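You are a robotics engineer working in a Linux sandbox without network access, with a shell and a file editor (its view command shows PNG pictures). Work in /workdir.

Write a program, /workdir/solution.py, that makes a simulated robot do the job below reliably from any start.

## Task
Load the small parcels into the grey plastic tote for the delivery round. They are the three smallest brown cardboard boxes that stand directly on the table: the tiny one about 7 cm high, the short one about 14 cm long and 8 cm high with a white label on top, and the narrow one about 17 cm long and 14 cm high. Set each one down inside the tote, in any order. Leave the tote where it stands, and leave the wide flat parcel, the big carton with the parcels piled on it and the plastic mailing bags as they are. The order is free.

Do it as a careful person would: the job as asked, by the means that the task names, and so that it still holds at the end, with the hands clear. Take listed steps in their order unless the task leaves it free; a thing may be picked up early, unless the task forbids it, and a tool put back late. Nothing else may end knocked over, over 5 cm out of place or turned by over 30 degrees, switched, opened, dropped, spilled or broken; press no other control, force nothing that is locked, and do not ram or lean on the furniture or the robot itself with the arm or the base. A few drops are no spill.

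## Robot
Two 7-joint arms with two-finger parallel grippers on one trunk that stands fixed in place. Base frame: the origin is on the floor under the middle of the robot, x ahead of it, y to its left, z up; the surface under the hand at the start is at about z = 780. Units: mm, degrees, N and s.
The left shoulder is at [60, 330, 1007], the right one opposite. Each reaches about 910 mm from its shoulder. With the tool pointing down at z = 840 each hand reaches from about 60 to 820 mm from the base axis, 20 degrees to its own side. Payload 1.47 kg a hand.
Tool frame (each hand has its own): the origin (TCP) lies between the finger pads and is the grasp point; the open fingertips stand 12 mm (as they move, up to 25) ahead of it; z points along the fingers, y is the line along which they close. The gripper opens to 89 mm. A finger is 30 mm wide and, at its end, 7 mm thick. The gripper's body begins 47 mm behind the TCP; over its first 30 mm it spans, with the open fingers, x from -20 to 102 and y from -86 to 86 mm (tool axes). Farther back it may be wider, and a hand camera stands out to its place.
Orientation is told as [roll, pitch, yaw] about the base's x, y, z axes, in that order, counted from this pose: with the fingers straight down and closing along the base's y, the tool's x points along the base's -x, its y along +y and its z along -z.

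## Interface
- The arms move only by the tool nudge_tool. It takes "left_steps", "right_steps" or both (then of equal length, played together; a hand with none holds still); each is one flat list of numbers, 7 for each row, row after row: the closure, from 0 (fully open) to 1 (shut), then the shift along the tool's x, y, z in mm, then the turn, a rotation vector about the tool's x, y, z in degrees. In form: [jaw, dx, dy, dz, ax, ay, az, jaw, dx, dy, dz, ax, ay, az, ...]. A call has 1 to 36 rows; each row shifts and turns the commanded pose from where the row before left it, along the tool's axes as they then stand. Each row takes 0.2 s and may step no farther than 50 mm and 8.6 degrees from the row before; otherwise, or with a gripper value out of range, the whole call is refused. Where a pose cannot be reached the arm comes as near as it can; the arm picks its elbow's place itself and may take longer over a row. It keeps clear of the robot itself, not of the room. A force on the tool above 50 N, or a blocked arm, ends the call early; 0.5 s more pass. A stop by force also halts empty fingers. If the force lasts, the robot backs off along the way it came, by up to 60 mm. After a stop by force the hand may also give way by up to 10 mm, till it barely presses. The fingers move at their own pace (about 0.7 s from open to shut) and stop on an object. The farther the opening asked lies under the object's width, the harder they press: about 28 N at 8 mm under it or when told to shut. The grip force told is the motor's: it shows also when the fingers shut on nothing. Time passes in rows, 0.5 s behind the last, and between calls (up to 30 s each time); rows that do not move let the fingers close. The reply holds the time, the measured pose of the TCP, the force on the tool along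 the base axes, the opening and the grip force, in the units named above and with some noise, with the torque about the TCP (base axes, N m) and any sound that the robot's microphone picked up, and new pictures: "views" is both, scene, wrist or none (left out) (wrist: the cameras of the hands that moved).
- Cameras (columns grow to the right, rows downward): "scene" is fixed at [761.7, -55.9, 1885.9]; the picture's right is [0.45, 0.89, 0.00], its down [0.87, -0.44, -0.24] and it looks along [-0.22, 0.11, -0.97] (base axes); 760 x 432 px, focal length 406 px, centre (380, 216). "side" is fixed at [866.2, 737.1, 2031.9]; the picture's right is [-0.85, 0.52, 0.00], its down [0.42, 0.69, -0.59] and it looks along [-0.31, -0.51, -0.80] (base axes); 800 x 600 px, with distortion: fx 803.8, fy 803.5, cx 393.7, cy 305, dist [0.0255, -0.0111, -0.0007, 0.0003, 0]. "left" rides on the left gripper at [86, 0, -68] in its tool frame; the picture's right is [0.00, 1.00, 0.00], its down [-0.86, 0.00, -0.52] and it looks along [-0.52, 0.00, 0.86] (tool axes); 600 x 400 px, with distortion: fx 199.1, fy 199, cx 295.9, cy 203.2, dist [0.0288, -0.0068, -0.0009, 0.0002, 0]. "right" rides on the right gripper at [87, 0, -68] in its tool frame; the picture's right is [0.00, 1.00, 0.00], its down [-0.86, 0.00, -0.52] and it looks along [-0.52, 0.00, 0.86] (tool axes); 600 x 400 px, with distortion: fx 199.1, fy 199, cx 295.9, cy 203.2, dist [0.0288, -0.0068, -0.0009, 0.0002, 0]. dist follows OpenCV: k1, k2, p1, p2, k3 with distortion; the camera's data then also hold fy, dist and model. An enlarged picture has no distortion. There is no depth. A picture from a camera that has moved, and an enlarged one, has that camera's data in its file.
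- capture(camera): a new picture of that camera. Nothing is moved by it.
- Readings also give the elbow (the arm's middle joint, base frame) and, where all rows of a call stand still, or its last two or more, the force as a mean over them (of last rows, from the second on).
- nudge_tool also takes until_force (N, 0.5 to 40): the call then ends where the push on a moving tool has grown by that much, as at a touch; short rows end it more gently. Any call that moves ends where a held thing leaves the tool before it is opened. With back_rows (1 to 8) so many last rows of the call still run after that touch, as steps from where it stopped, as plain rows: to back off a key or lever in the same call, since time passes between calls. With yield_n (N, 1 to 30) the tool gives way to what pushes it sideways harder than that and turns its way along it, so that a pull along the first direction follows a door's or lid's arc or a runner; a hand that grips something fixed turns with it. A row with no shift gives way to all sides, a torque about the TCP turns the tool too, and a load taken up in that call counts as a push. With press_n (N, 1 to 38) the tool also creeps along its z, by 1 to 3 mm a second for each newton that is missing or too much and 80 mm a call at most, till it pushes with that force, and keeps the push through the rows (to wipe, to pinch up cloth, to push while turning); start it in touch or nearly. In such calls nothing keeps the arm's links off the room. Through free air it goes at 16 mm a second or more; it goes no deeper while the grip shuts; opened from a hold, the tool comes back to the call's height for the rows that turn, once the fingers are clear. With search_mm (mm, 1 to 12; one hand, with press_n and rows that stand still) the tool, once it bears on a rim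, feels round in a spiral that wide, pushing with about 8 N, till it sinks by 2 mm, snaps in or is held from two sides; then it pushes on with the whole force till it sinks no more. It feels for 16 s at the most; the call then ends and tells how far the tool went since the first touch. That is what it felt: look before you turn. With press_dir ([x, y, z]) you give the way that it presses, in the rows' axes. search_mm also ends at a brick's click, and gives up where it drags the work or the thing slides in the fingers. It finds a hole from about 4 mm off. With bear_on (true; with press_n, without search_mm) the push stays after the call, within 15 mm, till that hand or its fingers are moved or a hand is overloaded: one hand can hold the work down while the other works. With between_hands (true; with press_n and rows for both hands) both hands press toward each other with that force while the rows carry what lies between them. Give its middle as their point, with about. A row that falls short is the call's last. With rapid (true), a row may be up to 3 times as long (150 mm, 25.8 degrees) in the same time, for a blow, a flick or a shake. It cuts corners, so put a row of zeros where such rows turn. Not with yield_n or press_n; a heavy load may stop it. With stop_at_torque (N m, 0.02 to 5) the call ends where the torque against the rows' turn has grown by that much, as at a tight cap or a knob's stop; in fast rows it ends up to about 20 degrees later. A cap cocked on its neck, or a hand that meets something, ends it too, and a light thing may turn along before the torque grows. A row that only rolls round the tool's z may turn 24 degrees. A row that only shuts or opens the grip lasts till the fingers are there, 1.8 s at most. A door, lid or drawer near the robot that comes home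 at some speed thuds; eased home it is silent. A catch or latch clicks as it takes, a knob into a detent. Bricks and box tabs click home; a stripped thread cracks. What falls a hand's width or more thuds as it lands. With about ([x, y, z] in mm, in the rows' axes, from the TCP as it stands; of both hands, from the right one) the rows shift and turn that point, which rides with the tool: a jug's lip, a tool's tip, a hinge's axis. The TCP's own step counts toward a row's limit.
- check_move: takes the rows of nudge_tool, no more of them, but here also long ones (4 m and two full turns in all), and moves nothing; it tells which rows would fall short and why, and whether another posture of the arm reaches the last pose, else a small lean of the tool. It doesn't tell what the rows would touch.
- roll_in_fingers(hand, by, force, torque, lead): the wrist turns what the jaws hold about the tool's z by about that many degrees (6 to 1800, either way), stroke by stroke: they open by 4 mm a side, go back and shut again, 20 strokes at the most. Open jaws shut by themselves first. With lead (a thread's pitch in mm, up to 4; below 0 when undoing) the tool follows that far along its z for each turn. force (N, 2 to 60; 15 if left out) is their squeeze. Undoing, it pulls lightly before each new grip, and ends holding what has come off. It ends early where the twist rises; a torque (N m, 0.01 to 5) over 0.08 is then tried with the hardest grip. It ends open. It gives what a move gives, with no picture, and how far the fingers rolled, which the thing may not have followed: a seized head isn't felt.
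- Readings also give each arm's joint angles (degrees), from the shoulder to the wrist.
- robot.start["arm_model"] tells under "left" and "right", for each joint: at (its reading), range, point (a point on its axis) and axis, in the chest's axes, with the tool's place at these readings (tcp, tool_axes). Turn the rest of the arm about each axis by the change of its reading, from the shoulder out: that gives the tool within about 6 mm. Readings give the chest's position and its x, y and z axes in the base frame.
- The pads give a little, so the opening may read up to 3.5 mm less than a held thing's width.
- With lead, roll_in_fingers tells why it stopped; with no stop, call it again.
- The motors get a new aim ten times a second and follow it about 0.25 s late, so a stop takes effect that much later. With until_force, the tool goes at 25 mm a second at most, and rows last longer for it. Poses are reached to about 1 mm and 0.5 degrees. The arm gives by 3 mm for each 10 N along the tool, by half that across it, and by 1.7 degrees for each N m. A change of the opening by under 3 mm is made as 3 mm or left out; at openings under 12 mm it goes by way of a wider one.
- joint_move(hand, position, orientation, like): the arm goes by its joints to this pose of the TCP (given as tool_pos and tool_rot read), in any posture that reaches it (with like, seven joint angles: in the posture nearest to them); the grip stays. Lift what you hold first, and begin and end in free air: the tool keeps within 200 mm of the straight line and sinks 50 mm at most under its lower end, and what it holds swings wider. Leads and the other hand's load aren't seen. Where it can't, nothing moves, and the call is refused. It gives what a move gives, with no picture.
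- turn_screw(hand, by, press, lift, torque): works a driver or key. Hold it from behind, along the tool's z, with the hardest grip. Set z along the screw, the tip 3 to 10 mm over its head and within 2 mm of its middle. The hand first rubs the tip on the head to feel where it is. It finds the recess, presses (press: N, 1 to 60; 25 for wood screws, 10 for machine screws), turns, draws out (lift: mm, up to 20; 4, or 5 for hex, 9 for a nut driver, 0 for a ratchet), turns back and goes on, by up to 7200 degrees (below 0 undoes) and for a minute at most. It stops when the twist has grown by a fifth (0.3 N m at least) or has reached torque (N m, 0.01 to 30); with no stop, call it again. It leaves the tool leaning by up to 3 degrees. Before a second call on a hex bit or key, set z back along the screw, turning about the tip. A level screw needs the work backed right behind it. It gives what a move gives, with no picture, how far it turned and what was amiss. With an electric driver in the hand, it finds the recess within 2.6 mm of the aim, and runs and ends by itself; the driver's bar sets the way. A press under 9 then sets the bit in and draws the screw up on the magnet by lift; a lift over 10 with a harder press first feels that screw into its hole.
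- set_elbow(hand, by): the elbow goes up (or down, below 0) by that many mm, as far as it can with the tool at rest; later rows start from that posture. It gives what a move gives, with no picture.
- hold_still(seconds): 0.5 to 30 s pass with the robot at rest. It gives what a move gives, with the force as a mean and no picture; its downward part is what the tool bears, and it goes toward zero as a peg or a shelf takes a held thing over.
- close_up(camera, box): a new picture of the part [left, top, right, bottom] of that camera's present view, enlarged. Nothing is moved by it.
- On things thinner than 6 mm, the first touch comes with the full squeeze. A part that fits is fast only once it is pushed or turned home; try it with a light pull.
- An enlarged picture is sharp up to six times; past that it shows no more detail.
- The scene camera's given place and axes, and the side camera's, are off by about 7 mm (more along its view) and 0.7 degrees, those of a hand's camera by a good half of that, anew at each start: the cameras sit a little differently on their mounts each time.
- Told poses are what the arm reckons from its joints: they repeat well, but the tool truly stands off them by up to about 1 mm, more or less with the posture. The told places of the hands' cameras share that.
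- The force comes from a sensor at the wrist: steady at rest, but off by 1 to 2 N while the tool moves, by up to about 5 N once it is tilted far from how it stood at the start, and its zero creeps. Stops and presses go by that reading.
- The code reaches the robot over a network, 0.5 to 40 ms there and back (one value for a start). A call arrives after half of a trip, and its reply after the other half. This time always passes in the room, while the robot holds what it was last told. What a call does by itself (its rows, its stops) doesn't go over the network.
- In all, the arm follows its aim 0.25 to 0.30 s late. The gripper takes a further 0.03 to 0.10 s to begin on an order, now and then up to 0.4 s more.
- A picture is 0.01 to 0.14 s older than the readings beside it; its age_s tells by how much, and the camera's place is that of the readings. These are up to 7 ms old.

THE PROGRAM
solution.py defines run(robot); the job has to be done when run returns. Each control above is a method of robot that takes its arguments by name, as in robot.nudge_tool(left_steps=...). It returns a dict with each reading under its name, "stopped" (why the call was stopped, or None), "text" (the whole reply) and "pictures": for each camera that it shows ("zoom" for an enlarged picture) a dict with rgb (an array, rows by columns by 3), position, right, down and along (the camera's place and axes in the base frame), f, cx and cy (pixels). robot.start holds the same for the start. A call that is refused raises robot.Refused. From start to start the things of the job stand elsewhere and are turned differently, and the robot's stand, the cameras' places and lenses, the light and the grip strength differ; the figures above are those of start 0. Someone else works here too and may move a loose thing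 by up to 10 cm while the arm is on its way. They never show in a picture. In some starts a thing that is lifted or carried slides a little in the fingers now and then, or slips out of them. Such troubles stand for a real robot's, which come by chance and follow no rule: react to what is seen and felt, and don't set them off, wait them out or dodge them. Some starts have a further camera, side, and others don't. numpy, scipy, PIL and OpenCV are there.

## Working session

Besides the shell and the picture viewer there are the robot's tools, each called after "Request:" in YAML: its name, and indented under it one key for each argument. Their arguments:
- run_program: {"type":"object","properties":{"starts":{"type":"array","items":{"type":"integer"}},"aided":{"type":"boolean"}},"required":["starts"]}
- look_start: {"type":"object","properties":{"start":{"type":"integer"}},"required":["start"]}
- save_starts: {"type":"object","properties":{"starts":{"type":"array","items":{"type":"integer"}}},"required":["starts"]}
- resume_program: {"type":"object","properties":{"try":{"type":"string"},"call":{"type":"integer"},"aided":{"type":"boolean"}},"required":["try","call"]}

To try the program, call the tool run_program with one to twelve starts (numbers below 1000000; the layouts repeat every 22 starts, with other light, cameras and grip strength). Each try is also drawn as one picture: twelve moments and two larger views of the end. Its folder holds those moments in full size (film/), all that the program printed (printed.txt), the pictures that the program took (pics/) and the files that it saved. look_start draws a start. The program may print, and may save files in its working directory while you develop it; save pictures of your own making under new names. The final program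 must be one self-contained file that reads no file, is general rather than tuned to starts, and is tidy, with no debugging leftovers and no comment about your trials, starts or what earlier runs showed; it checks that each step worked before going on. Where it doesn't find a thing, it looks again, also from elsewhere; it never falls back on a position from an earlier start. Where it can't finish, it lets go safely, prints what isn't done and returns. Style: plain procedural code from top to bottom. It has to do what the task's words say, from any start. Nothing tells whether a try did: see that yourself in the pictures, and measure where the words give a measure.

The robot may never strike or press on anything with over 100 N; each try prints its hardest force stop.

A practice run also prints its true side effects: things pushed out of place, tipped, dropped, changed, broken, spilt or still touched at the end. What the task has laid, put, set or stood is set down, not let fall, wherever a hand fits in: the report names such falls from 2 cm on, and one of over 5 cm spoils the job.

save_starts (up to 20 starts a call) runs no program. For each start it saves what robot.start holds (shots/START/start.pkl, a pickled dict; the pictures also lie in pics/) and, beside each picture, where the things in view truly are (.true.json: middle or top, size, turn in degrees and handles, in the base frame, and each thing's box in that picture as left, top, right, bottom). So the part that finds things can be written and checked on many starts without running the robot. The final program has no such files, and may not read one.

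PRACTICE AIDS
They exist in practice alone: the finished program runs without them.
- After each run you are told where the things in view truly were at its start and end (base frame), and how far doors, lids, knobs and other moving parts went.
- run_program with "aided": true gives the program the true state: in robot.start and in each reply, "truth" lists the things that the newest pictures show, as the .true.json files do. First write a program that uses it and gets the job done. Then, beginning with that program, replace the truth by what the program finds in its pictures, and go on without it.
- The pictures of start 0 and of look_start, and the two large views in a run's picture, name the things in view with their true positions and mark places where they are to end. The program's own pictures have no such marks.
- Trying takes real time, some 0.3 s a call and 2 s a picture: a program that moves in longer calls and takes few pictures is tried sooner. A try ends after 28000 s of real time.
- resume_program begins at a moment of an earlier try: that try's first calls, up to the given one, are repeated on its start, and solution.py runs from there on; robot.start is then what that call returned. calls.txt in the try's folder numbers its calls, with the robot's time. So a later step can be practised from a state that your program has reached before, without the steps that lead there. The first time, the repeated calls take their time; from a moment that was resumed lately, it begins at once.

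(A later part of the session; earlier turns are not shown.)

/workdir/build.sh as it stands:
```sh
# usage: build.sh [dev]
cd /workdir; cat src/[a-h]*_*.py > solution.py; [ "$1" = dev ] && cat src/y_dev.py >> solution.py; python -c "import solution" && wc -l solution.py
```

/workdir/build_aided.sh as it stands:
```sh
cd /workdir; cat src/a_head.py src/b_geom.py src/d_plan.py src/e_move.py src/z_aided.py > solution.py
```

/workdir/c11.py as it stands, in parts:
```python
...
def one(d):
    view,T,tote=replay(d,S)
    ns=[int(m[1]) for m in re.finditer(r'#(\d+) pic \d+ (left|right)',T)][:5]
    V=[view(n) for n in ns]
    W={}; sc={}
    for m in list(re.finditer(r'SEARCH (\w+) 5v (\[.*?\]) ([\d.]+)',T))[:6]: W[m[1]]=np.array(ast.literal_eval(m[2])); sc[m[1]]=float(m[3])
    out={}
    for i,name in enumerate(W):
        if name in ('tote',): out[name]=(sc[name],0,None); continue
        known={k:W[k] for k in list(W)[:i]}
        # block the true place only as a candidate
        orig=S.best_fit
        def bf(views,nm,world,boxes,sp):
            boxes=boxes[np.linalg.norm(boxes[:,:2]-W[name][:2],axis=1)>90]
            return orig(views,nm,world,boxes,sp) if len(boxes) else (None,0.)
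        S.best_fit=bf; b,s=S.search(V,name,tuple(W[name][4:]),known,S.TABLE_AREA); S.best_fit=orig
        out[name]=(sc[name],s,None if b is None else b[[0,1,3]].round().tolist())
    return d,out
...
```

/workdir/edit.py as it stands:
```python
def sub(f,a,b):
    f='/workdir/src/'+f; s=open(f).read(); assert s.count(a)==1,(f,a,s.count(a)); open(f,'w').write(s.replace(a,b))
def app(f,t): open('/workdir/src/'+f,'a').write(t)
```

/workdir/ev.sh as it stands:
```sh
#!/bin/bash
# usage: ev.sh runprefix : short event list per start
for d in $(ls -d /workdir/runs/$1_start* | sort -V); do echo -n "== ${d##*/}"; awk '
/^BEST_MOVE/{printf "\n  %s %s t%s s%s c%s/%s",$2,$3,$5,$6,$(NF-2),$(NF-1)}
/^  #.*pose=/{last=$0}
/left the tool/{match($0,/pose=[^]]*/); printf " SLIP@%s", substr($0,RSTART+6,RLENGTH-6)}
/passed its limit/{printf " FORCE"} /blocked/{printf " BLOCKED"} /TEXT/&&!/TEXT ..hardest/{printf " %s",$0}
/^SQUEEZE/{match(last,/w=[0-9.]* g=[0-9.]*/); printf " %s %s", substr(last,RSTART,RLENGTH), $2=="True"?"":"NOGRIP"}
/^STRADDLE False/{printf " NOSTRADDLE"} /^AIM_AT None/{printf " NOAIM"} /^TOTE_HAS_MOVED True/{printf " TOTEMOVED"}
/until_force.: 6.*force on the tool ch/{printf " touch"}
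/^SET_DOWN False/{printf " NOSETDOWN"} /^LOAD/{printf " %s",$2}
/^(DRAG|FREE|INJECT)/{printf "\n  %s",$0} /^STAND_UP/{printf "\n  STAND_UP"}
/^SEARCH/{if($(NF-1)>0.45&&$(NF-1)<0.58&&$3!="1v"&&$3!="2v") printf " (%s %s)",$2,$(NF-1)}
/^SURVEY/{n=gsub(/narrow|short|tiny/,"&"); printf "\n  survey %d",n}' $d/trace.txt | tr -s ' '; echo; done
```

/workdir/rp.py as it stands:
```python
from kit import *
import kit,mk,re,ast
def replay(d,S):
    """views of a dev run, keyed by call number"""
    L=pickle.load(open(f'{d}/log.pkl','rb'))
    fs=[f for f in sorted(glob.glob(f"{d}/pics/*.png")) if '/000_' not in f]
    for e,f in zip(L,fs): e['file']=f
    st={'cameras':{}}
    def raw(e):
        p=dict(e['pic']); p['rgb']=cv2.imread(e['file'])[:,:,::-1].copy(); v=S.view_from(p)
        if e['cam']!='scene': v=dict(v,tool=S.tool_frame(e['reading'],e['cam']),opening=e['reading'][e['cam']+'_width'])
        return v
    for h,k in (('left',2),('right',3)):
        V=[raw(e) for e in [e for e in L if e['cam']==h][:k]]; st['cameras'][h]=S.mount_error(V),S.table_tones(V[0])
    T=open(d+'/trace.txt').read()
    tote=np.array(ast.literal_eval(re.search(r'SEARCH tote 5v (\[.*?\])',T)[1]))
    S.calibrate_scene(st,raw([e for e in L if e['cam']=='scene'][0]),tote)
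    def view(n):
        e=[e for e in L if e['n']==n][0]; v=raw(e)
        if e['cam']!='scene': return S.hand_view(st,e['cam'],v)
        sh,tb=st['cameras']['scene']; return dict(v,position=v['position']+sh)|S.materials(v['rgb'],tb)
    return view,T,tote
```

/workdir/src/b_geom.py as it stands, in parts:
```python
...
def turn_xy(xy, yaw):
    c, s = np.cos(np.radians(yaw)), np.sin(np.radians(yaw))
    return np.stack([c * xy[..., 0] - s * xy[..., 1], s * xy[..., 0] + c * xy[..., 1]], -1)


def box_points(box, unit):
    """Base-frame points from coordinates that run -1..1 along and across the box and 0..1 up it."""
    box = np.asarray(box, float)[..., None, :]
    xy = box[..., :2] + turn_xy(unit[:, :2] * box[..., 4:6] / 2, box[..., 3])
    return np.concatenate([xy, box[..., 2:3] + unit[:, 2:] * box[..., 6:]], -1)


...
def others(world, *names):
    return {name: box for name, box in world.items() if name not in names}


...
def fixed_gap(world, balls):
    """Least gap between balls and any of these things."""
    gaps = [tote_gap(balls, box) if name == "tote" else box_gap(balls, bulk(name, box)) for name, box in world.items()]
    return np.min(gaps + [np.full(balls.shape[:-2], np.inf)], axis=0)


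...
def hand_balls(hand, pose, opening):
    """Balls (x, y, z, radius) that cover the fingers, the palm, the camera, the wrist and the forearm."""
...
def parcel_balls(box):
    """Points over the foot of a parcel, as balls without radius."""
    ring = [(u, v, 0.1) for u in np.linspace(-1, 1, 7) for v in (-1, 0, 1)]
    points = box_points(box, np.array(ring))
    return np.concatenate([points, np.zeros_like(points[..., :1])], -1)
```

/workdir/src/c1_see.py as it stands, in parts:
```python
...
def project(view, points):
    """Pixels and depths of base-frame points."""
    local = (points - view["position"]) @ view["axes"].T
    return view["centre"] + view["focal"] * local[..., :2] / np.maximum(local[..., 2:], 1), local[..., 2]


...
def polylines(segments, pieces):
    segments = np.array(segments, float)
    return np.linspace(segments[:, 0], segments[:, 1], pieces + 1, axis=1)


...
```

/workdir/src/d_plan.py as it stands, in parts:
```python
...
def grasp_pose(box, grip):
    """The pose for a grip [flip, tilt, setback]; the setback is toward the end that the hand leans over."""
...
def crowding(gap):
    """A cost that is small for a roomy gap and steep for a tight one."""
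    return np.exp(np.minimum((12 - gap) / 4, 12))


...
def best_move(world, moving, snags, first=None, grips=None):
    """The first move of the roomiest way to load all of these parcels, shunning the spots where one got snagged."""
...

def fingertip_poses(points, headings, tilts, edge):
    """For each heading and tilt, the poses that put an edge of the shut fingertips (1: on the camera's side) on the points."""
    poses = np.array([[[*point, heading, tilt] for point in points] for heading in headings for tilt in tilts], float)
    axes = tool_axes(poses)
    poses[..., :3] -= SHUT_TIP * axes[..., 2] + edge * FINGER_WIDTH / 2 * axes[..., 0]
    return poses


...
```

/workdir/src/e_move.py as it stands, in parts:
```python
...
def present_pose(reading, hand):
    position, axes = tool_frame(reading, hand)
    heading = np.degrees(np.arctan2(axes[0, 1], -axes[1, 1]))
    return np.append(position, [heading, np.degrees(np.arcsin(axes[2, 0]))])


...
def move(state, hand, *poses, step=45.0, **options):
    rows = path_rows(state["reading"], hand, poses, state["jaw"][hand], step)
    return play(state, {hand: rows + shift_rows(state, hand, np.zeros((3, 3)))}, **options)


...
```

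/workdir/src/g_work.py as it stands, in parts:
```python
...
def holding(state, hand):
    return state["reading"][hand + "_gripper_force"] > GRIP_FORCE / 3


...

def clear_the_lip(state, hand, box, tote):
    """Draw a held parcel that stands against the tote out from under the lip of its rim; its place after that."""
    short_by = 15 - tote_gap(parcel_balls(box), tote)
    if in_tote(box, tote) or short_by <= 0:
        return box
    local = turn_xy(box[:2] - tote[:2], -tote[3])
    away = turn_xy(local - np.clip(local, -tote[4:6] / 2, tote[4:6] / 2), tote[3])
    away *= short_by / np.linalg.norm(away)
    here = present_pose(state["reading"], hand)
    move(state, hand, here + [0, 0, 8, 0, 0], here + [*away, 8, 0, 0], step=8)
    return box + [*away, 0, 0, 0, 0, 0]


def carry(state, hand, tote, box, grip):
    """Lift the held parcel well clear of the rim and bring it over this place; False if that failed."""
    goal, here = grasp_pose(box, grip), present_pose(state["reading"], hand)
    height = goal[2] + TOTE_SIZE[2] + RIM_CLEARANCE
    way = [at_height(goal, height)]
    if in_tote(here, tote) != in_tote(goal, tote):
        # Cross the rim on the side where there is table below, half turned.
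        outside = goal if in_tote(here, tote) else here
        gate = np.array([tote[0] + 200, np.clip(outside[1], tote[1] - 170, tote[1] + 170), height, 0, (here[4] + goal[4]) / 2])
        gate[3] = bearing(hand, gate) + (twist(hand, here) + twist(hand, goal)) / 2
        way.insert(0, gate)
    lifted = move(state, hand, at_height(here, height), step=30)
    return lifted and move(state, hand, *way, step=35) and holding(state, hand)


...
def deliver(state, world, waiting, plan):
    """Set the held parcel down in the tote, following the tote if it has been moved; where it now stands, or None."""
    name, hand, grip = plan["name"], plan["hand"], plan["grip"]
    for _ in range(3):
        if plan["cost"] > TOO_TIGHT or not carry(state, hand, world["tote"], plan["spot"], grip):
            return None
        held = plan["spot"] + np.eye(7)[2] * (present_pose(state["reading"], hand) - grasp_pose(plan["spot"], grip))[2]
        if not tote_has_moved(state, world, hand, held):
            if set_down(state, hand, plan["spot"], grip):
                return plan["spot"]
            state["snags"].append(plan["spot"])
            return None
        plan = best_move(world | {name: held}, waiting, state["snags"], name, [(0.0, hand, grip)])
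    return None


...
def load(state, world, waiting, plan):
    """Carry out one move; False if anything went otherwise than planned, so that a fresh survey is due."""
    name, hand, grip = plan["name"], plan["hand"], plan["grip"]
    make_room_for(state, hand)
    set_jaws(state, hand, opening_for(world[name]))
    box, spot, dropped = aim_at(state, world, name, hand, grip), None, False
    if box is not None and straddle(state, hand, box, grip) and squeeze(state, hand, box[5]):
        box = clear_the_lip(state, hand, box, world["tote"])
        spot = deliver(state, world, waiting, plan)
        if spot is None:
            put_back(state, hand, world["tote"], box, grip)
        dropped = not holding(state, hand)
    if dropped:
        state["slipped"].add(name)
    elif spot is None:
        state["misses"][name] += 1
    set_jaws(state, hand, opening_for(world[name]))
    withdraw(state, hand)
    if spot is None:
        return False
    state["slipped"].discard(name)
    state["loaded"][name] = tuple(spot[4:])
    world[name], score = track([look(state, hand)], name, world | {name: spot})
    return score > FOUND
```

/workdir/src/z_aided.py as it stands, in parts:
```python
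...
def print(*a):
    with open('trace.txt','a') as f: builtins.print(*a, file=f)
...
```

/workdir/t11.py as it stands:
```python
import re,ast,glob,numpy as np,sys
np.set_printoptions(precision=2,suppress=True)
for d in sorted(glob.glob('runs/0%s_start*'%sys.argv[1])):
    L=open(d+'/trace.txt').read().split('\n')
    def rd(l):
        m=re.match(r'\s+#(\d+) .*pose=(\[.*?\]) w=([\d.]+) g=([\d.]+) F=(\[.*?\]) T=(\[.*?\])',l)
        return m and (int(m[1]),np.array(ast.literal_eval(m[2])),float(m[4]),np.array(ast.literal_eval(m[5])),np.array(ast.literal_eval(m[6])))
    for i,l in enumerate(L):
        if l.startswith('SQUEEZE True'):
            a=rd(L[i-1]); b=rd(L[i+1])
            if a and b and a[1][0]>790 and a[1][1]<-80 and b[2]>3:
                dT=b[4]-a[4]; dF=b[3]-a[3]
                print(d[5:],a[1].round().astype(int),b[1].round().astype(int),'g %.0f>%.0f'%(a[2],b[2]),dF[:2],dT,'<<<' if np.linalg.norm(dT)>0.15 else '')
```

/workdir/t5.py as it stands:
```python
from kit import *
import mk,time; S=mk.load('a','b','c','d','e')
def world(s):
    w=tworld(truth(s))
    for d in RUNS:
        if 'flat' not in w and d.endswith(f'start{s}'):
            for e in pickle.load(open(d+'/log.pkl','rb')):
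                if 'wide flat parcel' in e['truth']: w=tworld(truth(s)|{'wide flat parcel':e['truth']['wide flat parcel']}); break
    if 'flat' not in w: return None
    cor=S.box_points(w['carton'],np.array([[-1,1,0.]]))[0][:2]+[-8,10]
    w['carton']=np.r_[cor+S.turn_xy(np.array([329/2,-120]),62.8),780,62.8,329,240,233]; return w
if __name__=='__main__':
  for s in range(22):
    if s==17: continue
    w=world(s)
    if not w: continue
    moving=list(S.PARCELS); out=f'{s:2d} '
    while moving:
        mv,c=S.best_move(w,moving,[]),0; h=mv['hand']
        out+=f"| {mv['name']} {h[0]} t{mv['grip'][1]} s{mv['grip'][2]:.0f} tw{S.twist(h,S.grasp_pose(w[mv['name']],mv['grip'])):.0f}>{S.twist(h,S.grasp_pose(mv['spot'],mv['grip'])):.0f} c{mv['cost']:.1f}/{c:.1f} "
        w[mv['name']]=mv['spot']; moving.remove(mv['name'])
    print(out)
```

View /workdir/v.png

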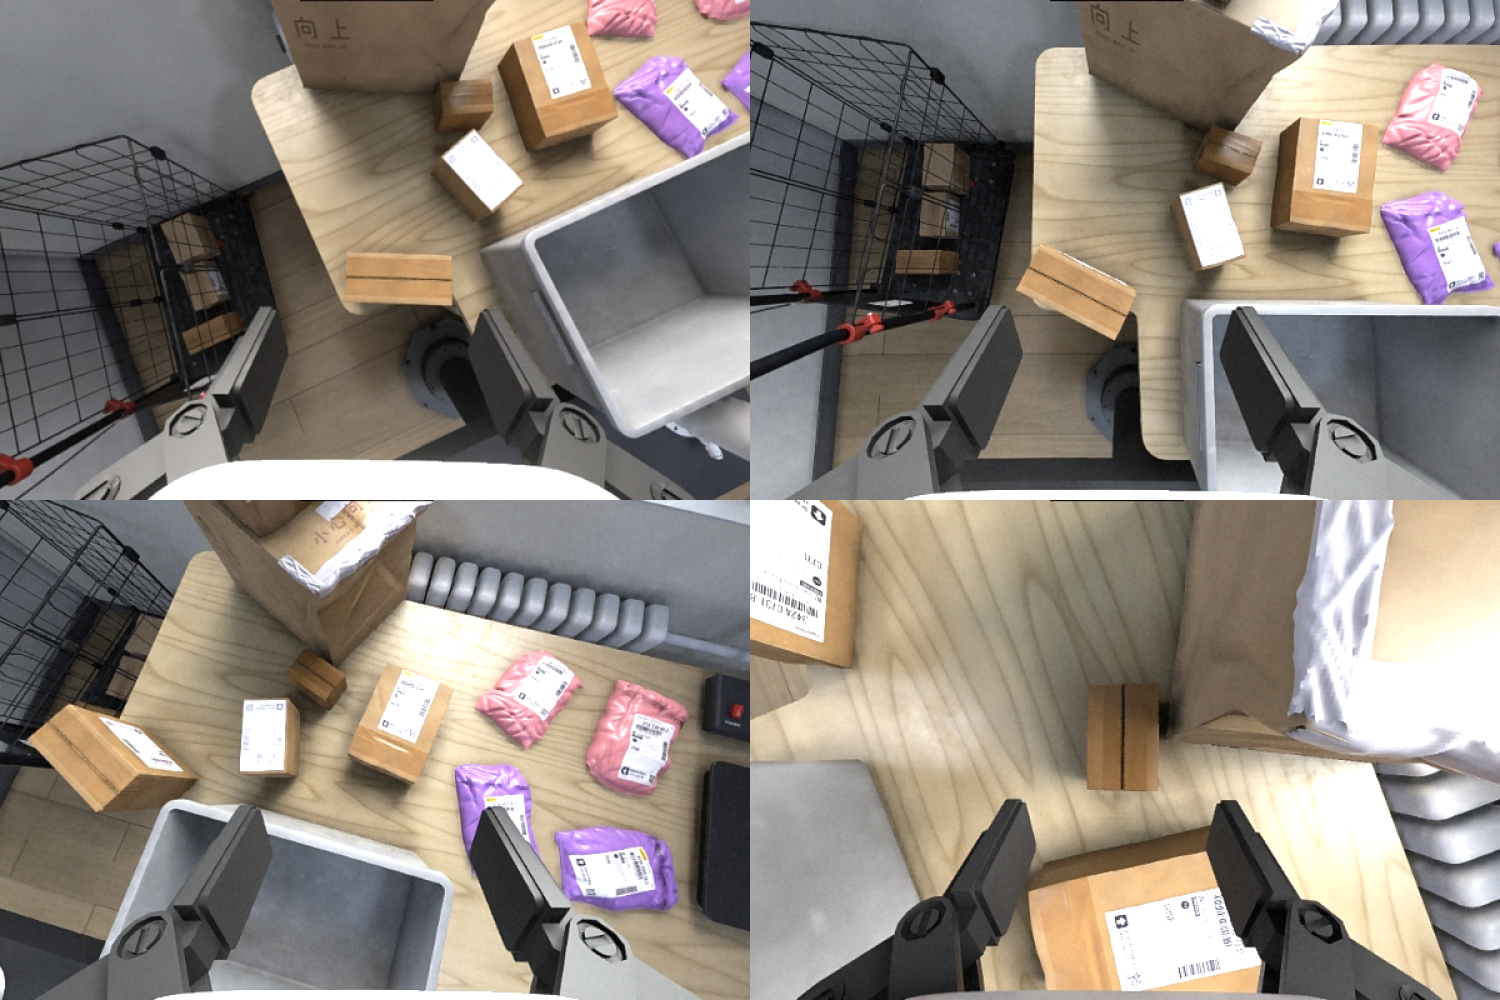

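```bash
cd /workdir && python - <<'E'
from edit import *
import re
s=open('src/g_work.py').read()
a=s.index('def clear_the_lip'); b=s.index('def carry(')
s=s[:a]+'''def draw_clear(state, hand, box, shift):
    """Lift the held parcel off the table and shift it sideways; the place below it after that."""
    if shift.any():
        here = present_pose(state["reading"], hand)
        move(state, hand, here + [0, 0, 10, 0, 0], here + [*shift, 10, 0, 0], step=10)
    return box + [*shift, 0, 0, 0, 0, 0]


'''+s[b:]
open('src/g_work.py','w').write(s)
sub('g_work.py','box = clear_the_lip(state, hand, box, world["tote"])','box = draw_clear(state, hand, box, clearing_shift(others(world, name), hand, box, grip))')
sub('d_plan.py','''def fingertip_poses(''','''def clearing_shift(world, hand, box, grip):
    """The sideways shift that keeps a rising parcel from catching on the tote's lip or on the pile on the carton."""
    shifts = np.array([turn_xy(np.array([distance, 0.0]), angle) for distance in (0, 15, 30) for angle in range(0, 360, 20)])
    boxes = box + np.pad(shifts, ((0, 0), (0, 5)))
    balls = np.concatenate([hand_balls(hand, grasp_pose(boxes, grip), box[5]), parcel_balls(boxes)], -2)
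    overhung = fixed_gap({name: world[name] for name in ("tote", "carton")}, balls)
    return shifts[np.argmin(crowding(overhung - 18) + crowding(fixed_gap(world, balls)) + np.linalg.norm(shifts, axis=1) / 20)]


def fingertip_poses(''')
E
cat > t12.py <<'E'
from t5 import *
for s in range(22):
    w=s!=17 and world(s)
    if not w: continue
    moving=list(S.PARCELS); out=f'{s:2d} '
    while moving:
        mv=S.best_move(w,moving,[]); n=mv['name']; rest=S.others(w,n); sh=S.clearing_shift(rest,mv['hand'],w[n],mv['grip'])
        g=lambda b,W:S.fixed_gap(W,S.parcel_balls(b))
        b2=w[n]+[*sh,0,0,0,0,0]; C={k:w[k] for k in('tote','carton')}
        out+=f"| {n} {sh.round()} over {g(w[n],C):.0f}>{g(b2,C):.0f} all {g(w[n],rest):.0f}>{g(b2,rest):.0f} " if sh.any() else f"| {n} - {g(w[n],C):.0f} "
        w[n]=mv['spot']; moving.remove(n)
    print(out)
E
python t12.py
```

```text
 0 | tiny [-28.  10.] over 14>44 all 14>29 | short [15.  0.] over 28>43 all 28>43 | narrow - 198 
 2 | tiny [-28. -10.] over 14>37 all 14>37 | short - 60 | narrow - 284 
 3 | tiny [-28.  10.] over 14>44 all 14>44 | short [15.  0.] over 16>31 all 16>31 | narrow - 71 
 4 | short - 75 | tiny [-14.   5.] over 37>48 all 23>26 | narrow - 77 
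 5 | short [15.  0.] over 23>38 all 23>38 | tiny [-28.  10.] over 14>44 all 14>44 | narrow - 71 
 6 | short - 75 | tiny [15.  0.] over 18>33 all 18>33 | narrow - 77 
 7 | tiny [-28.  10.] over 14>44 all 14>44 | short - 100 | narrow - 44 
 8 | short [-23. -19.] over 56>67 all 22>23 | tiny - 43 | narrow - 65 
 9 | short - 45 | tiny [-28.  10.] over 14>44 all 14>44 | narrow - 83 
10 | tiny [-3. 15.] over 98>99 all 13>27 | narrow - 180 | short - 104 
11 | tiny - 75 | short - 121 | narrow - 72 
12 | tiny [-15.   0.] over 54>69 all 34>32 | short [28. 10.] over 91>70 all 72>70 | narrow - 108 
13 | short - 40 | tiny [-23.  19.] over 14>43 all 14>43 | narrow - 123 
14 | tiny [-23. -19.] over 14>29 all 14>24 | short - 110 | narrow - 161 
15 | tiny - 61 | short - 69 | narrow - 191 
16 | short - 86 | tiny [-30.   0.] over 14>43 all 14>43 | narrow - 94 
18 | short - 49 | tiny [-11.  10.] over 48>57 all 22>30 | narrow - 76 
19 | tiny [-30.   0.] over 14>43 all 14>30 | short - 141 | narrow - 66 
20 | short - 42 | tiny [-28.  10.] over 14>44 all 14>44 | narrow - 153 
21 | tiny - 82 | short [11. 10.] over 50>62 all 50>58 | narrow - 123 
```

```bash
cd /workdir && python - <<'E'
from edit import *
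sub('d_plan.py','''    overhung = fixed_gap({name: world[name] for name in ("tote", "carton")}, balls)
''','''    overhung = fixed_gap({name: world[name] for name in ("tote", "carton")}, parcel_balls(boxes))
''')
sub('g_work.py','''    for _ in range(3):
        if not holding(state, hand) or carry''','''    for _ in range(2):
        if not holding(state, hand) or carry''')
E
python t12.py | grep '\['; ./build.sh dev; cp -r src bak/src_1650
```

```text
 0 | tiny [-28.  10.] over 14>44 all 14>29 | short [15.  0.] over 28>43 all 28>43 | narrow - 198 
 2 | tiny [-28.  10.] over 14>44 all 14>44 | short - 60 | narrow - 284 
 3 | tiny [-23.  19.] over 14>43 all 14>43 | short [15.  0.] over 16>31 all 16>31 | narrow - 71 
 5 | short [15.  0.] over 23>38 all 23>38 | tiny [-23.  19.] over 14>43 all 14>43 | narrow - 71 
 6 | short - 75 | tiny [15.  0.] over 18>33 all 18>33 | narrow - 77 
 7 | tiny [-23.  19.] over 14>43 all 14>43 | short - 100 | narrow - 44 
 9 | short - 45 | tiny [-23.  19.] over 14>43 all 14>43 | narrow - 83 
10 | tiny [-3. 15.] over 98>99 all 13>27 | narrow - 180 | short - 104 
13 | short - 40 | tiny [-23.  19.] over 14>43 all 14>43 | narrow - 123 
14 | tiny [-23. -19.] over 14>29 all 14>24 | short - 110 | narrow - 161 
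16 | short - 86 | tiny [-28.  10.] over 14>44 all 14>44 | narrow - 94 
19 | tiny [-30.   0.] over 14>43 all 14>30 | short - 141 | narrow - 66 
20 | short - 42 | tiny [-23.  19.] over 14>43 all 14>43 | narrow - 153 
1188 solution.py
```

Request:
run_program:
  starts: [107,108,109,110,111,113,114,115,116,117,118,119]

```text
start 107: the program ran to its end; ended at 262 s after 92 calls; force stops 0; side effects: none; picture: runs/018_start107/film.png
truly, at the start (base frame, mm): narrow parcel middle [508.0, 121.0, 849.0], turned -161.0 degrees; tote top [378.0, -260.0, 784.0], turned 109.0 degrees; short parcel middle [699.0, -60.0, 822.0], turned -163.0 degrees; tiny parcel middle [822.0, -198.0, 813.0], turned -111.0 degrees; tote box middle [378.0, -260.0, 870.0], turned 109.0 degrees; wide flat parcel middle [776.0, -385.0, 811.0], turned -98.0 degrees; mailing bag middle [647.0, -625.0, 795.0], turned -70.0 degrees
truly, at the end (base frame, mm): narrow parcel middle [387.0, -246.0, 853.0], turned 108.0 degrees; tote top [378.0, -260.0, 784.0], turned 109.0 degrees; short parcel middle [363.0, -358.0, 826.0], turned 108.0 degrees; tiny parcel middle [310.0, -159.0, 817.0], turned -72.0 degrees
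All three parcels are set down in the tote.

start 108: the program ran to its end; ended at 263 s after 93 calls; force stops 0; side effects: none; picture: runs/018_start108/film.png
truly, at the start (base frame, mm): narrow parcel middle [655.0, 176.0, 849.0], turned -141.0 degrees; tote top [400.0, -200.0, 784.0], turned -90.0 degrees; short parcel middle [668.0, -132.0, 822.0], turned 82.0 degrees; tiny parcel middle [822.0, -98.0, 813.0], turned -111.0 degrees; tote box middle [400.0, -200.0, 870.0], turned -90.0 degrees; right elastic cord middle [426.0, 781.0, 744.0]
truly, at the end (base frame, mm): narrow parcel middle [438.0, -127.0, 853.0], turned -180.0 degrees; tote top [400.0, -200.0, 784.0], turned -90.0 degrees; short parcel middle [366.0, -271.0, 826.0], turned 90.0 degrees; tiny parcel middle [329.0, -116.0, 817.0], turned 0.0 degrees
All three parcels are set down in the tote.

start 109: the program ran to its end; ended at 263 s after 92 calls; force stops 0; side effects: none; picture: runs/018_start109/film.png
truly, at the start (base frame, mm): narrow parcel middle [501.0, 114.0, 849.0], turned -16.0 degrees; tote top [350.0, -300.0, 784.0], turned -90.0 degrees; short parcel middle [594.0, -88.0, 822.0], turned -2.0 degrees; tiny parcel middle [720.0, -93.0, 813.0], turned -60.0 degrees; tote box middle [350.0, -300.0, 870.0], turned -90.0 degrees
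truly, at the end (base frame, mm): narrow parcel middle [388.0, -240.0, 853.0], turned 0.0 degrees; tote top [350.0, -300.0, 784.0], turned -90.0 degrees; short parcel middle [316.0, -372.0, 826.0], turned -90.0 degrees; tiny parcel middle [292.0, -215.0, 817.0], turned -1.0 degrees
All three parcels are set down in the tote.

start 110: the program ran to its end; ended at 261 s after 93 calls; force stops 0; side effects: none; picture: runs/018_start110/film.png
truly, at the start (base frame, mm): narrow parcel middle [683.0, 187.0, 849.0], turned 94.0 degrees; tote top [400.0, -250.0, 784.0], turned -90.0 degrees; short parcel middle [658.0, -91.0, 822.0], turned -73.0 degrees; tiny parcel middle [822.0, -148.0, 813.0], turned -111.0 degrees; tote box middle [400.0, -250.0, 870.0], turned -90.0 degrees; right elastic cord middle [426.0, 731.0, 744.0]
truly, at the end (base frame, mm): narrow parcel middle [363.0, -235.0, 853.0], turned 90.0 degrees; tote top [400.0, -250.0, 784.0], turned -90.0 degrees; short parcel middle [413.0, -333.0, 826.0], turned -90.0 degrees; tiny parcel middle [365.0, -127.0, 817.0], turned -90.0 degrees
All three parcels are set down in the tote.

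start 111: the program ran to its end; ended at 412 s after 142 calls; force stops 0; side effects: none; picture: runs/018_start111/film.png
truly, at the start (base frame, mm): narrow parcel middle [581.0, 231.0, 849.0], turned -138.0 degrees; tote top [400.0, -200.0, 784.0], turned -90.0 degrees; short parcel middle [730.0, 10.0, 822.0], turned -101.0 degrees; tiny parcel middle [653.0, -120.0, 813.0], turned -169.0 degrees; tote box middle [400.0, -200.0, 870.0], turned -90.0 degrees; right elastic cord middle [426.0, 781.0, 744.0]; wide flat parcel middle [776.0, -285.0, 811.0], turned -98.0 degrees
truly, at the end (base frame, mm): narrow parcel middle [437.0, -129.0, 853.0], turned -179.0 degrees; tote top [400.0, -200.0, 784.0], turned -90.0 degrees; short parcel middle [388.0, -275.0, 826.0], turned -90.0 degrees; tiny parcel middle [341.0, -143.0, 817.0], turned -180.0 degrees
All three parcels are set down in the tote.

start 113: the program ran to its end; ended at 261 s after 93 calls; force stops 0; side effects: none; picture: runs/018_start113/film.png
truly, at the start (base frame, mm): narrow parcel middle [584.0, 130.0, 849.0], turned -76.0 degrees; tote top [400.0, -200.0, 784.0], turned -90.0 degrees; short parcel middle [647.0, -25.0, 822.0], turned 49.0 degrees; tiny parcel middle [822.0, -98.0, 813.0], turned -111.0 degrees; tote box middle [400.0, -200.0, 870.0], turned -90.0 degrees
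truly, at the end (base frame, mm): narrow parcel middle [425.0, -188.0, 853.0], turned -90.0 degrees; tote top [400.0, -200.0, 784.0], turned -90.0 degrees; short parcel middle [353.0, -283.0, 826.0], turned 90.0 degrees; tiny parcel middle [366.0, -77.0, 817.0], turned -89.0 degrees
All three parcels are set down in the tote.

start 114: the program ran to its end; ended at 696 s after 233 calls; force stops 0; side effects: none; picture: runs/018_start114/film.png
truly, at the start (base frame, mm): narrow parcel middle [527.0, 175.0, 849.0], turned 163.0 degrees; tote top [376.0, -171.0, 784.0], turned 81.0 degrees; short parcel middle [758.0, 16.0, 822.0], turned -90.0 degrees; tiny parcel middle [776.0, -130.0, 813.0], turned 29.0 degrees; tote box middle [376.0, -171.0, 870.0], turned 81.0 degrees
truly, at the end (base frame, mm): narrow parcel middle [329.0, -244.0, 853.0], turned 82.0 degrees; tote top [376.0, -171.0, 784.0], turned 81.0 degrees; short parcel middle [442.0, -91.0, 826.0], turned 82.0 degrees; tiny parcel middle [345.0, -163.0, 817.0], turned 172.0 degrees
All three parcels are set down in the tote.

start 115: the program ran to its end; ended at 261 s after 92 calls; force stops 0; side effects: none; picture: runs/018_start115/film.png
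truly, at the start (base frame, mm): narrow parcel middle [598.0, 156.0, 849.0], turned -48.0 degrees; tote top [400.0, -200.0, 784.0], turned -90.0 degrees; short parcel middle [655.0, -49.0, 822.0], turned -65.0 degrees; tiny parcel middle [822.0, -98.0, 813.0], turned -111.0 degrees; tote box middle [400.0, -200.0, 870.0], turned -90.0 degrees; right elastic cord middle [426.0, 781.0, 744.0]
truly, at the end (base frame, mm): narrow parcel middle [363.0, -190.0, 853.0], turned -90.0 degrees; tote top [400.0, -200.0, 784.0], turned -90.0 degrees; short parcel middle [415.0, -286.0, 826.0], turned -90.0 degrees; tiny parcel middle [380.0, -82.0, 817.0], turned -90.0 degrees
All three parcels are set down in the tote.

start 116: the program ran to its end; ended at 432 s after 144 calls; force stops 0; side effects: none; picture: runs/018_start116/film.png
truly, at the start (base frame, mm): narrow parcel middle [600.0, 107.0, 849.0], turned -5.0 degrees; tote top [400.0, -250.0, 784.0], turned -90.0 degrees; short parcel middle [753.0, -143.0, 822.0], turned 172.0 degrees; tiny parcel middle [620.0, -178.0, 813.0], turned 177.0 degrees; tote box middle [400.0, -250.0, 870.0], turned -90.0 degrees; mailing bag middle [647.0, -575.0, 795.0], turned -70.0 degrees; right elastic cord middle [426.0, 732.0, 744.0]; wide flat parcel middle [776.0, -335.0, 811.0], turned -98.0 degrees
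truly, at the end (base frame, mm): narrow parcel middle [439.0, -163.0, 853.0], turned 0.0 degrees; tote top [400.0, -250.0, 784.0], turned -90.0 degrees; short parcel middle [433.0, -322.0, 826.0], turned 90.0 degrees; tiny parcel middle [334.0, -201.0, 817.0], turned 180.0 degrees
All three parcels are set down in the tote.

start 117: the program ran to its end; ended at 259 s after 92 calls; force stops 0; side effects: none; picture: runs/018_start117/film.png
truly, at the start (base frame, mm): narrow parcel middle [513.0, 79.0, 849.0], turned -130.0 degrees; tote top [400.0, -250.0, 784.0], turned -90.0 degrees; short parcel middle [686.0, 1.0, 822.0], turned 7.0 degrees; tiny parcel middle [822.0, -148.0, 813.0], turned -111.0 degrees; tote box middle [400.0, -250.0, 870.0], turned -90.0 degrees
truly, at the end (base frame, mm): narrow parcel middle [411.0, -239.0, 853.0], turned -90.0 degrees; tote top [400.0, -250.0, 784.0], turned -90.0 degrees; short parcel middle [365.0, -335.0, 826.0], turned -90.0 degrees; tiny parcel middle [365.0, -132.0, 817.0], turned -90.0 degrees
All three parcels are set down in the tote.

start 118: the program ran to its end; ended at 246 s after 90 calls; force stops 0; side effects: none; picture: runs/018_start118/film.png
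truly, at the start (base frame, mm): narrow parcel middle [632.0, 76.0, 849.0], turned 179.0 degrees; tote top [371.0, -218.0, 784.0], turned 88.0 degrees; short parcel middle [739.0, -84.0, 822.0], turned 6.0 degrees; tiny parcel middle [620.0, -234.0, 813.0], turned -169.0 degrees; tote box middle [371.0, -218.0, 870.0], turned 88.0 degrees
truly, at the end (base frame, mm): narrow parcel middle [396.0, -301.0, 853.0], turned 88.0 degrees; tote top [371.0, -218.0, 784.0], turned 88.0 degrees; short parcel middle [329.0, -131.0, 826.0], turned 88.0 degrees; tiny parcel middle [410.0, -216.0, 817.0], turned 178.0 degrees
All three parcels are set down in the tote.

start 119: the program ran to its end; ended at 270 s after 95 calls; force stops 0; side effects: none; picture: runs/018_start119/film.png
truly, at the start (base frame, mm): narrow parcel middle [564.0, 125.0, 849.0], turned 154.0 degrees; tote top [400.0, -250.0, 784.0], turned -90.0 degrees; short parcel middle [675.0, -102.0, 822.0], turned -74.0 degrees; tiny parcel middle [822.0, -148.0, 813.0], turned -111.0 degrees; tote box middle [400.0, -250.0, 870.0], turned -90.0 degrees; right elastic cord middle [426.0, 731.0, 744.0]; mailing bag middle [647.0, -575.0, 795.0], turned -70.0 degrees; wide flat parcel middle [776.0, -335.0, 811.0], turned -98.0 degrees
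truly, at the end (base frame, mm): narrow parcel middle [439.0, -163.0, 853.0], turned -179.0 degrees; tote top [400.0, -250.0, 784.0], turned -90.0 degrees; short parcel middle [366.0, -320.0, 826.0], turned -91.0 degrees; tiny parcel middle [334.0, -163.0, 817.0], turned 0.0 degrees
All three parcels are set down in the tote.
```

```bash
cd /workdir; ./ev.sh 018 | cut -c1-200 | grep -v "^ survey 3$" | awk '/^==/{h=$0; next} !/g=[0-9.]* True$/{if(h){print h; h=""} print}'; python t11.py 18; python t10.py 18 | head -5
```

```text
== 018_start107
 narrow right t0.0, s0.0] c1.8/0 w=79.9 g=16.9 True (tiny 0.48)
== 018_start108
 narrow left t0.0, s0.0] c2.0/0 w=80.0 g=16.8 True (tiny 0.55)
== 018_start110
 narrow left t0.0, s0.0] c2.9/0 w=80.1 g=16.2 True (tiny 0.56)
== 018_start111
 narrow left t0.0, s0.0] c3.8/0 w=80.2 g=20.7 SLIP@581.3, 232.6, 1077.9, -48.9, -0.1 False (narrow 0.49) (narrow 0.56)
 narrow left t0.0, s0.0] c8.3/0 w=80.2 g=20.1 SLIP@543.8, 229.7, 1026.6, -33.3, -0.0 False (narrow 0.48) (narrow 0.57)
== 018_start114 (tiny 0.55)
 short left t20.0, s0.0] c2.6/0 w=81.6 g=14.3 SLIP@759.6, 14.6, 1108.5, -0.8, 30.4 False (tiny 0.56)
 short right t25.0, s0.0] c3.0/0 w=81.6 g=14.2 SLIP@764.1, 20.0, 1023.9, 0.6, 28.0 TEXT ['heard: thud'] False
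 short left t20.0, s0.0] c4.1/0 NOAIM False
 short left t20.0, s0.0] c4.1/0 w=81.2 g=16.2 SLIP@764.0, 20.3, 1094.1, -0.8, 28.8 TEXT ['heard: thud'] False (short 0.57)
 short left t25.0, s0.0] c4.2/0 NOAIM False (short 0.57) (short 0.56)
 survey 3 touch
 DRAG right [778.0, 24.9, 894.2, 30.0, 30.0] -> [688.4, -19.6] 0.6s
 FREE short [777.6, 24.6, 780.0, 183.9, 142.0, 83.0, 85.0] True 2.5s
 narrow left t0.0, s0.0] c3.2/0 w=80.0 g=16.6 True (tiny 0.54)
== 018_start116
 short right t15.0, s0.0] c1.3/0 w=82.0 g=12.8 SLIP@751.2, -144.9, 1107.6, 82.7, 19.7 TEXT ['heard: thud'] False
 survey 3 touch
 DRAG right [816.7, -135.3, 892.2, 30.0, 30.0] -> [722.3, -32.0] 0.6s
 FREE short [816.3, -135.6, 780.0, 87.4, 142.0, 85.0, 83.0] True 1.2s
018_start107 [ 812 -222  827   70   35] [ 782 -222  836   70   35] g 18>19 [ 0.2 -0.3] [ 0.01 -0.01  0.01] 
018_start108 [ 813 -124  828   69   35] [ 785 -113  837   69   35] g 18>18 [0.5 0.3] [-0.02  0.05 -0.02] 
018_start110 [ 810 -173  826   69   30] [ 783 -162  836   69   30] g 19>19 [0.4 0. ] [0.   0.04 0.  ] 
018_start113 [ 812 -123  828   69   35] [ 798 -118  837   69   35] g 19>18 [0.  0.1] [-0.07  0.   -0.01] 
018_start115 [ 812 -122  829   69   40] [ 798 -118  838   69   40] g 17>17 [0.6 0.3] [-0.05  0.07  0.03] 
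018_start117 [ 812 -173  828   68   35] [ 797 -168  838   68   35] g 18>18 [0. 0.] [ 0.02 -0.01  0.  ] 
018_start119 [ 814 -171  826   69   35] [ 786 -161  836   69   35] g 18>19 [-0.2  0.1] [-0.05 -0.03 -0.04] 
29 018_start115 22 right -9 0.1 [812.2, -122.4, 829.1, 69.1, 39.8] [12, 65, -10, 50, 55, 57, -88]
30 018_start118 22 right 1 0.2 [629.5, -233.1, 819.0, 10.8, 15.1] [8, 23, 2, 118, 0, 24, -2]
30 018_start118 23 right 1 18.6 [629.5, -233.0, 819.2, 10.8, 15.1] [8, 23, 2, 118, 0, 24, -2]
32 018_start113 22 right -8 0.0 [811.8, -123.2, 827.4, 68.6, 35.3] [12, 65, -9, 49, 47, 56, -83]
32 018_start113 23 right -8 18.8 [811.9, -123.3, 827.5, 68.6, 35.3] [12, 65, -9, 49, 47, 56, -83]
```

```bash
cd /workdir && python - <<'E'
import sys; sys.path.insert(0,'/workdir')
from rp import *
S=mk.load('a','b','c','d','e','f')
ims=[]
for d in ('runs/018_start111','runs/017_start99'):
    view,T,tote=replay(d,S)
    ns=[int(m[1]) for m in re.finditer(r'#(\d+) pic \d+ (left|right)',T)][:5]
    v=view(ns[2])
    X,Y=np.meshgrid(np.arange(400,-250,-1.),np.arange(1100,350,-1.))
    P=np.dstack([Y,X,np.full_like(X,780)]); uv,dep=S.project(v,P)
    im=cv2.remap(v['rgb'],uv.astype(np.float32),None,cv2.INTER_LINEAR).astype(np.uint8)[:,:,::-1].copy()
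    for x in range(400,1100,100): cv2.line(im,(0,1100-x),(650,1100-x),(0,255,255),1); cv2.putText(im,str(x),(2,1100-x),0,0.5,(0,0,255))
    for y in range(-200,400,100): cv2.line(im,(400-y,0),(400-y,750),(0,255,255),1); cv2.putText(im,str(y),(400-y,12),0,0.5,(0,0,255))
    for m in re.finditer(r"'narrow': (\[.*?\])",T):
        b=np.array(ast.literal_eval(m[1]),float); c=S.box_points(b,np.array([[-1,-1,0],[1,-1,0],[1,1,0],[-1,1,0.]]))
        cv2.polylines(im,[np.c_[400-c[:,1],1100-c[:,0]].astype(np.int32)],True,(255,0,0),1)
    ims.append(im)
cv2.imwrite('v.png',np.hstack(ims))
E
```

```text
(no output)
```

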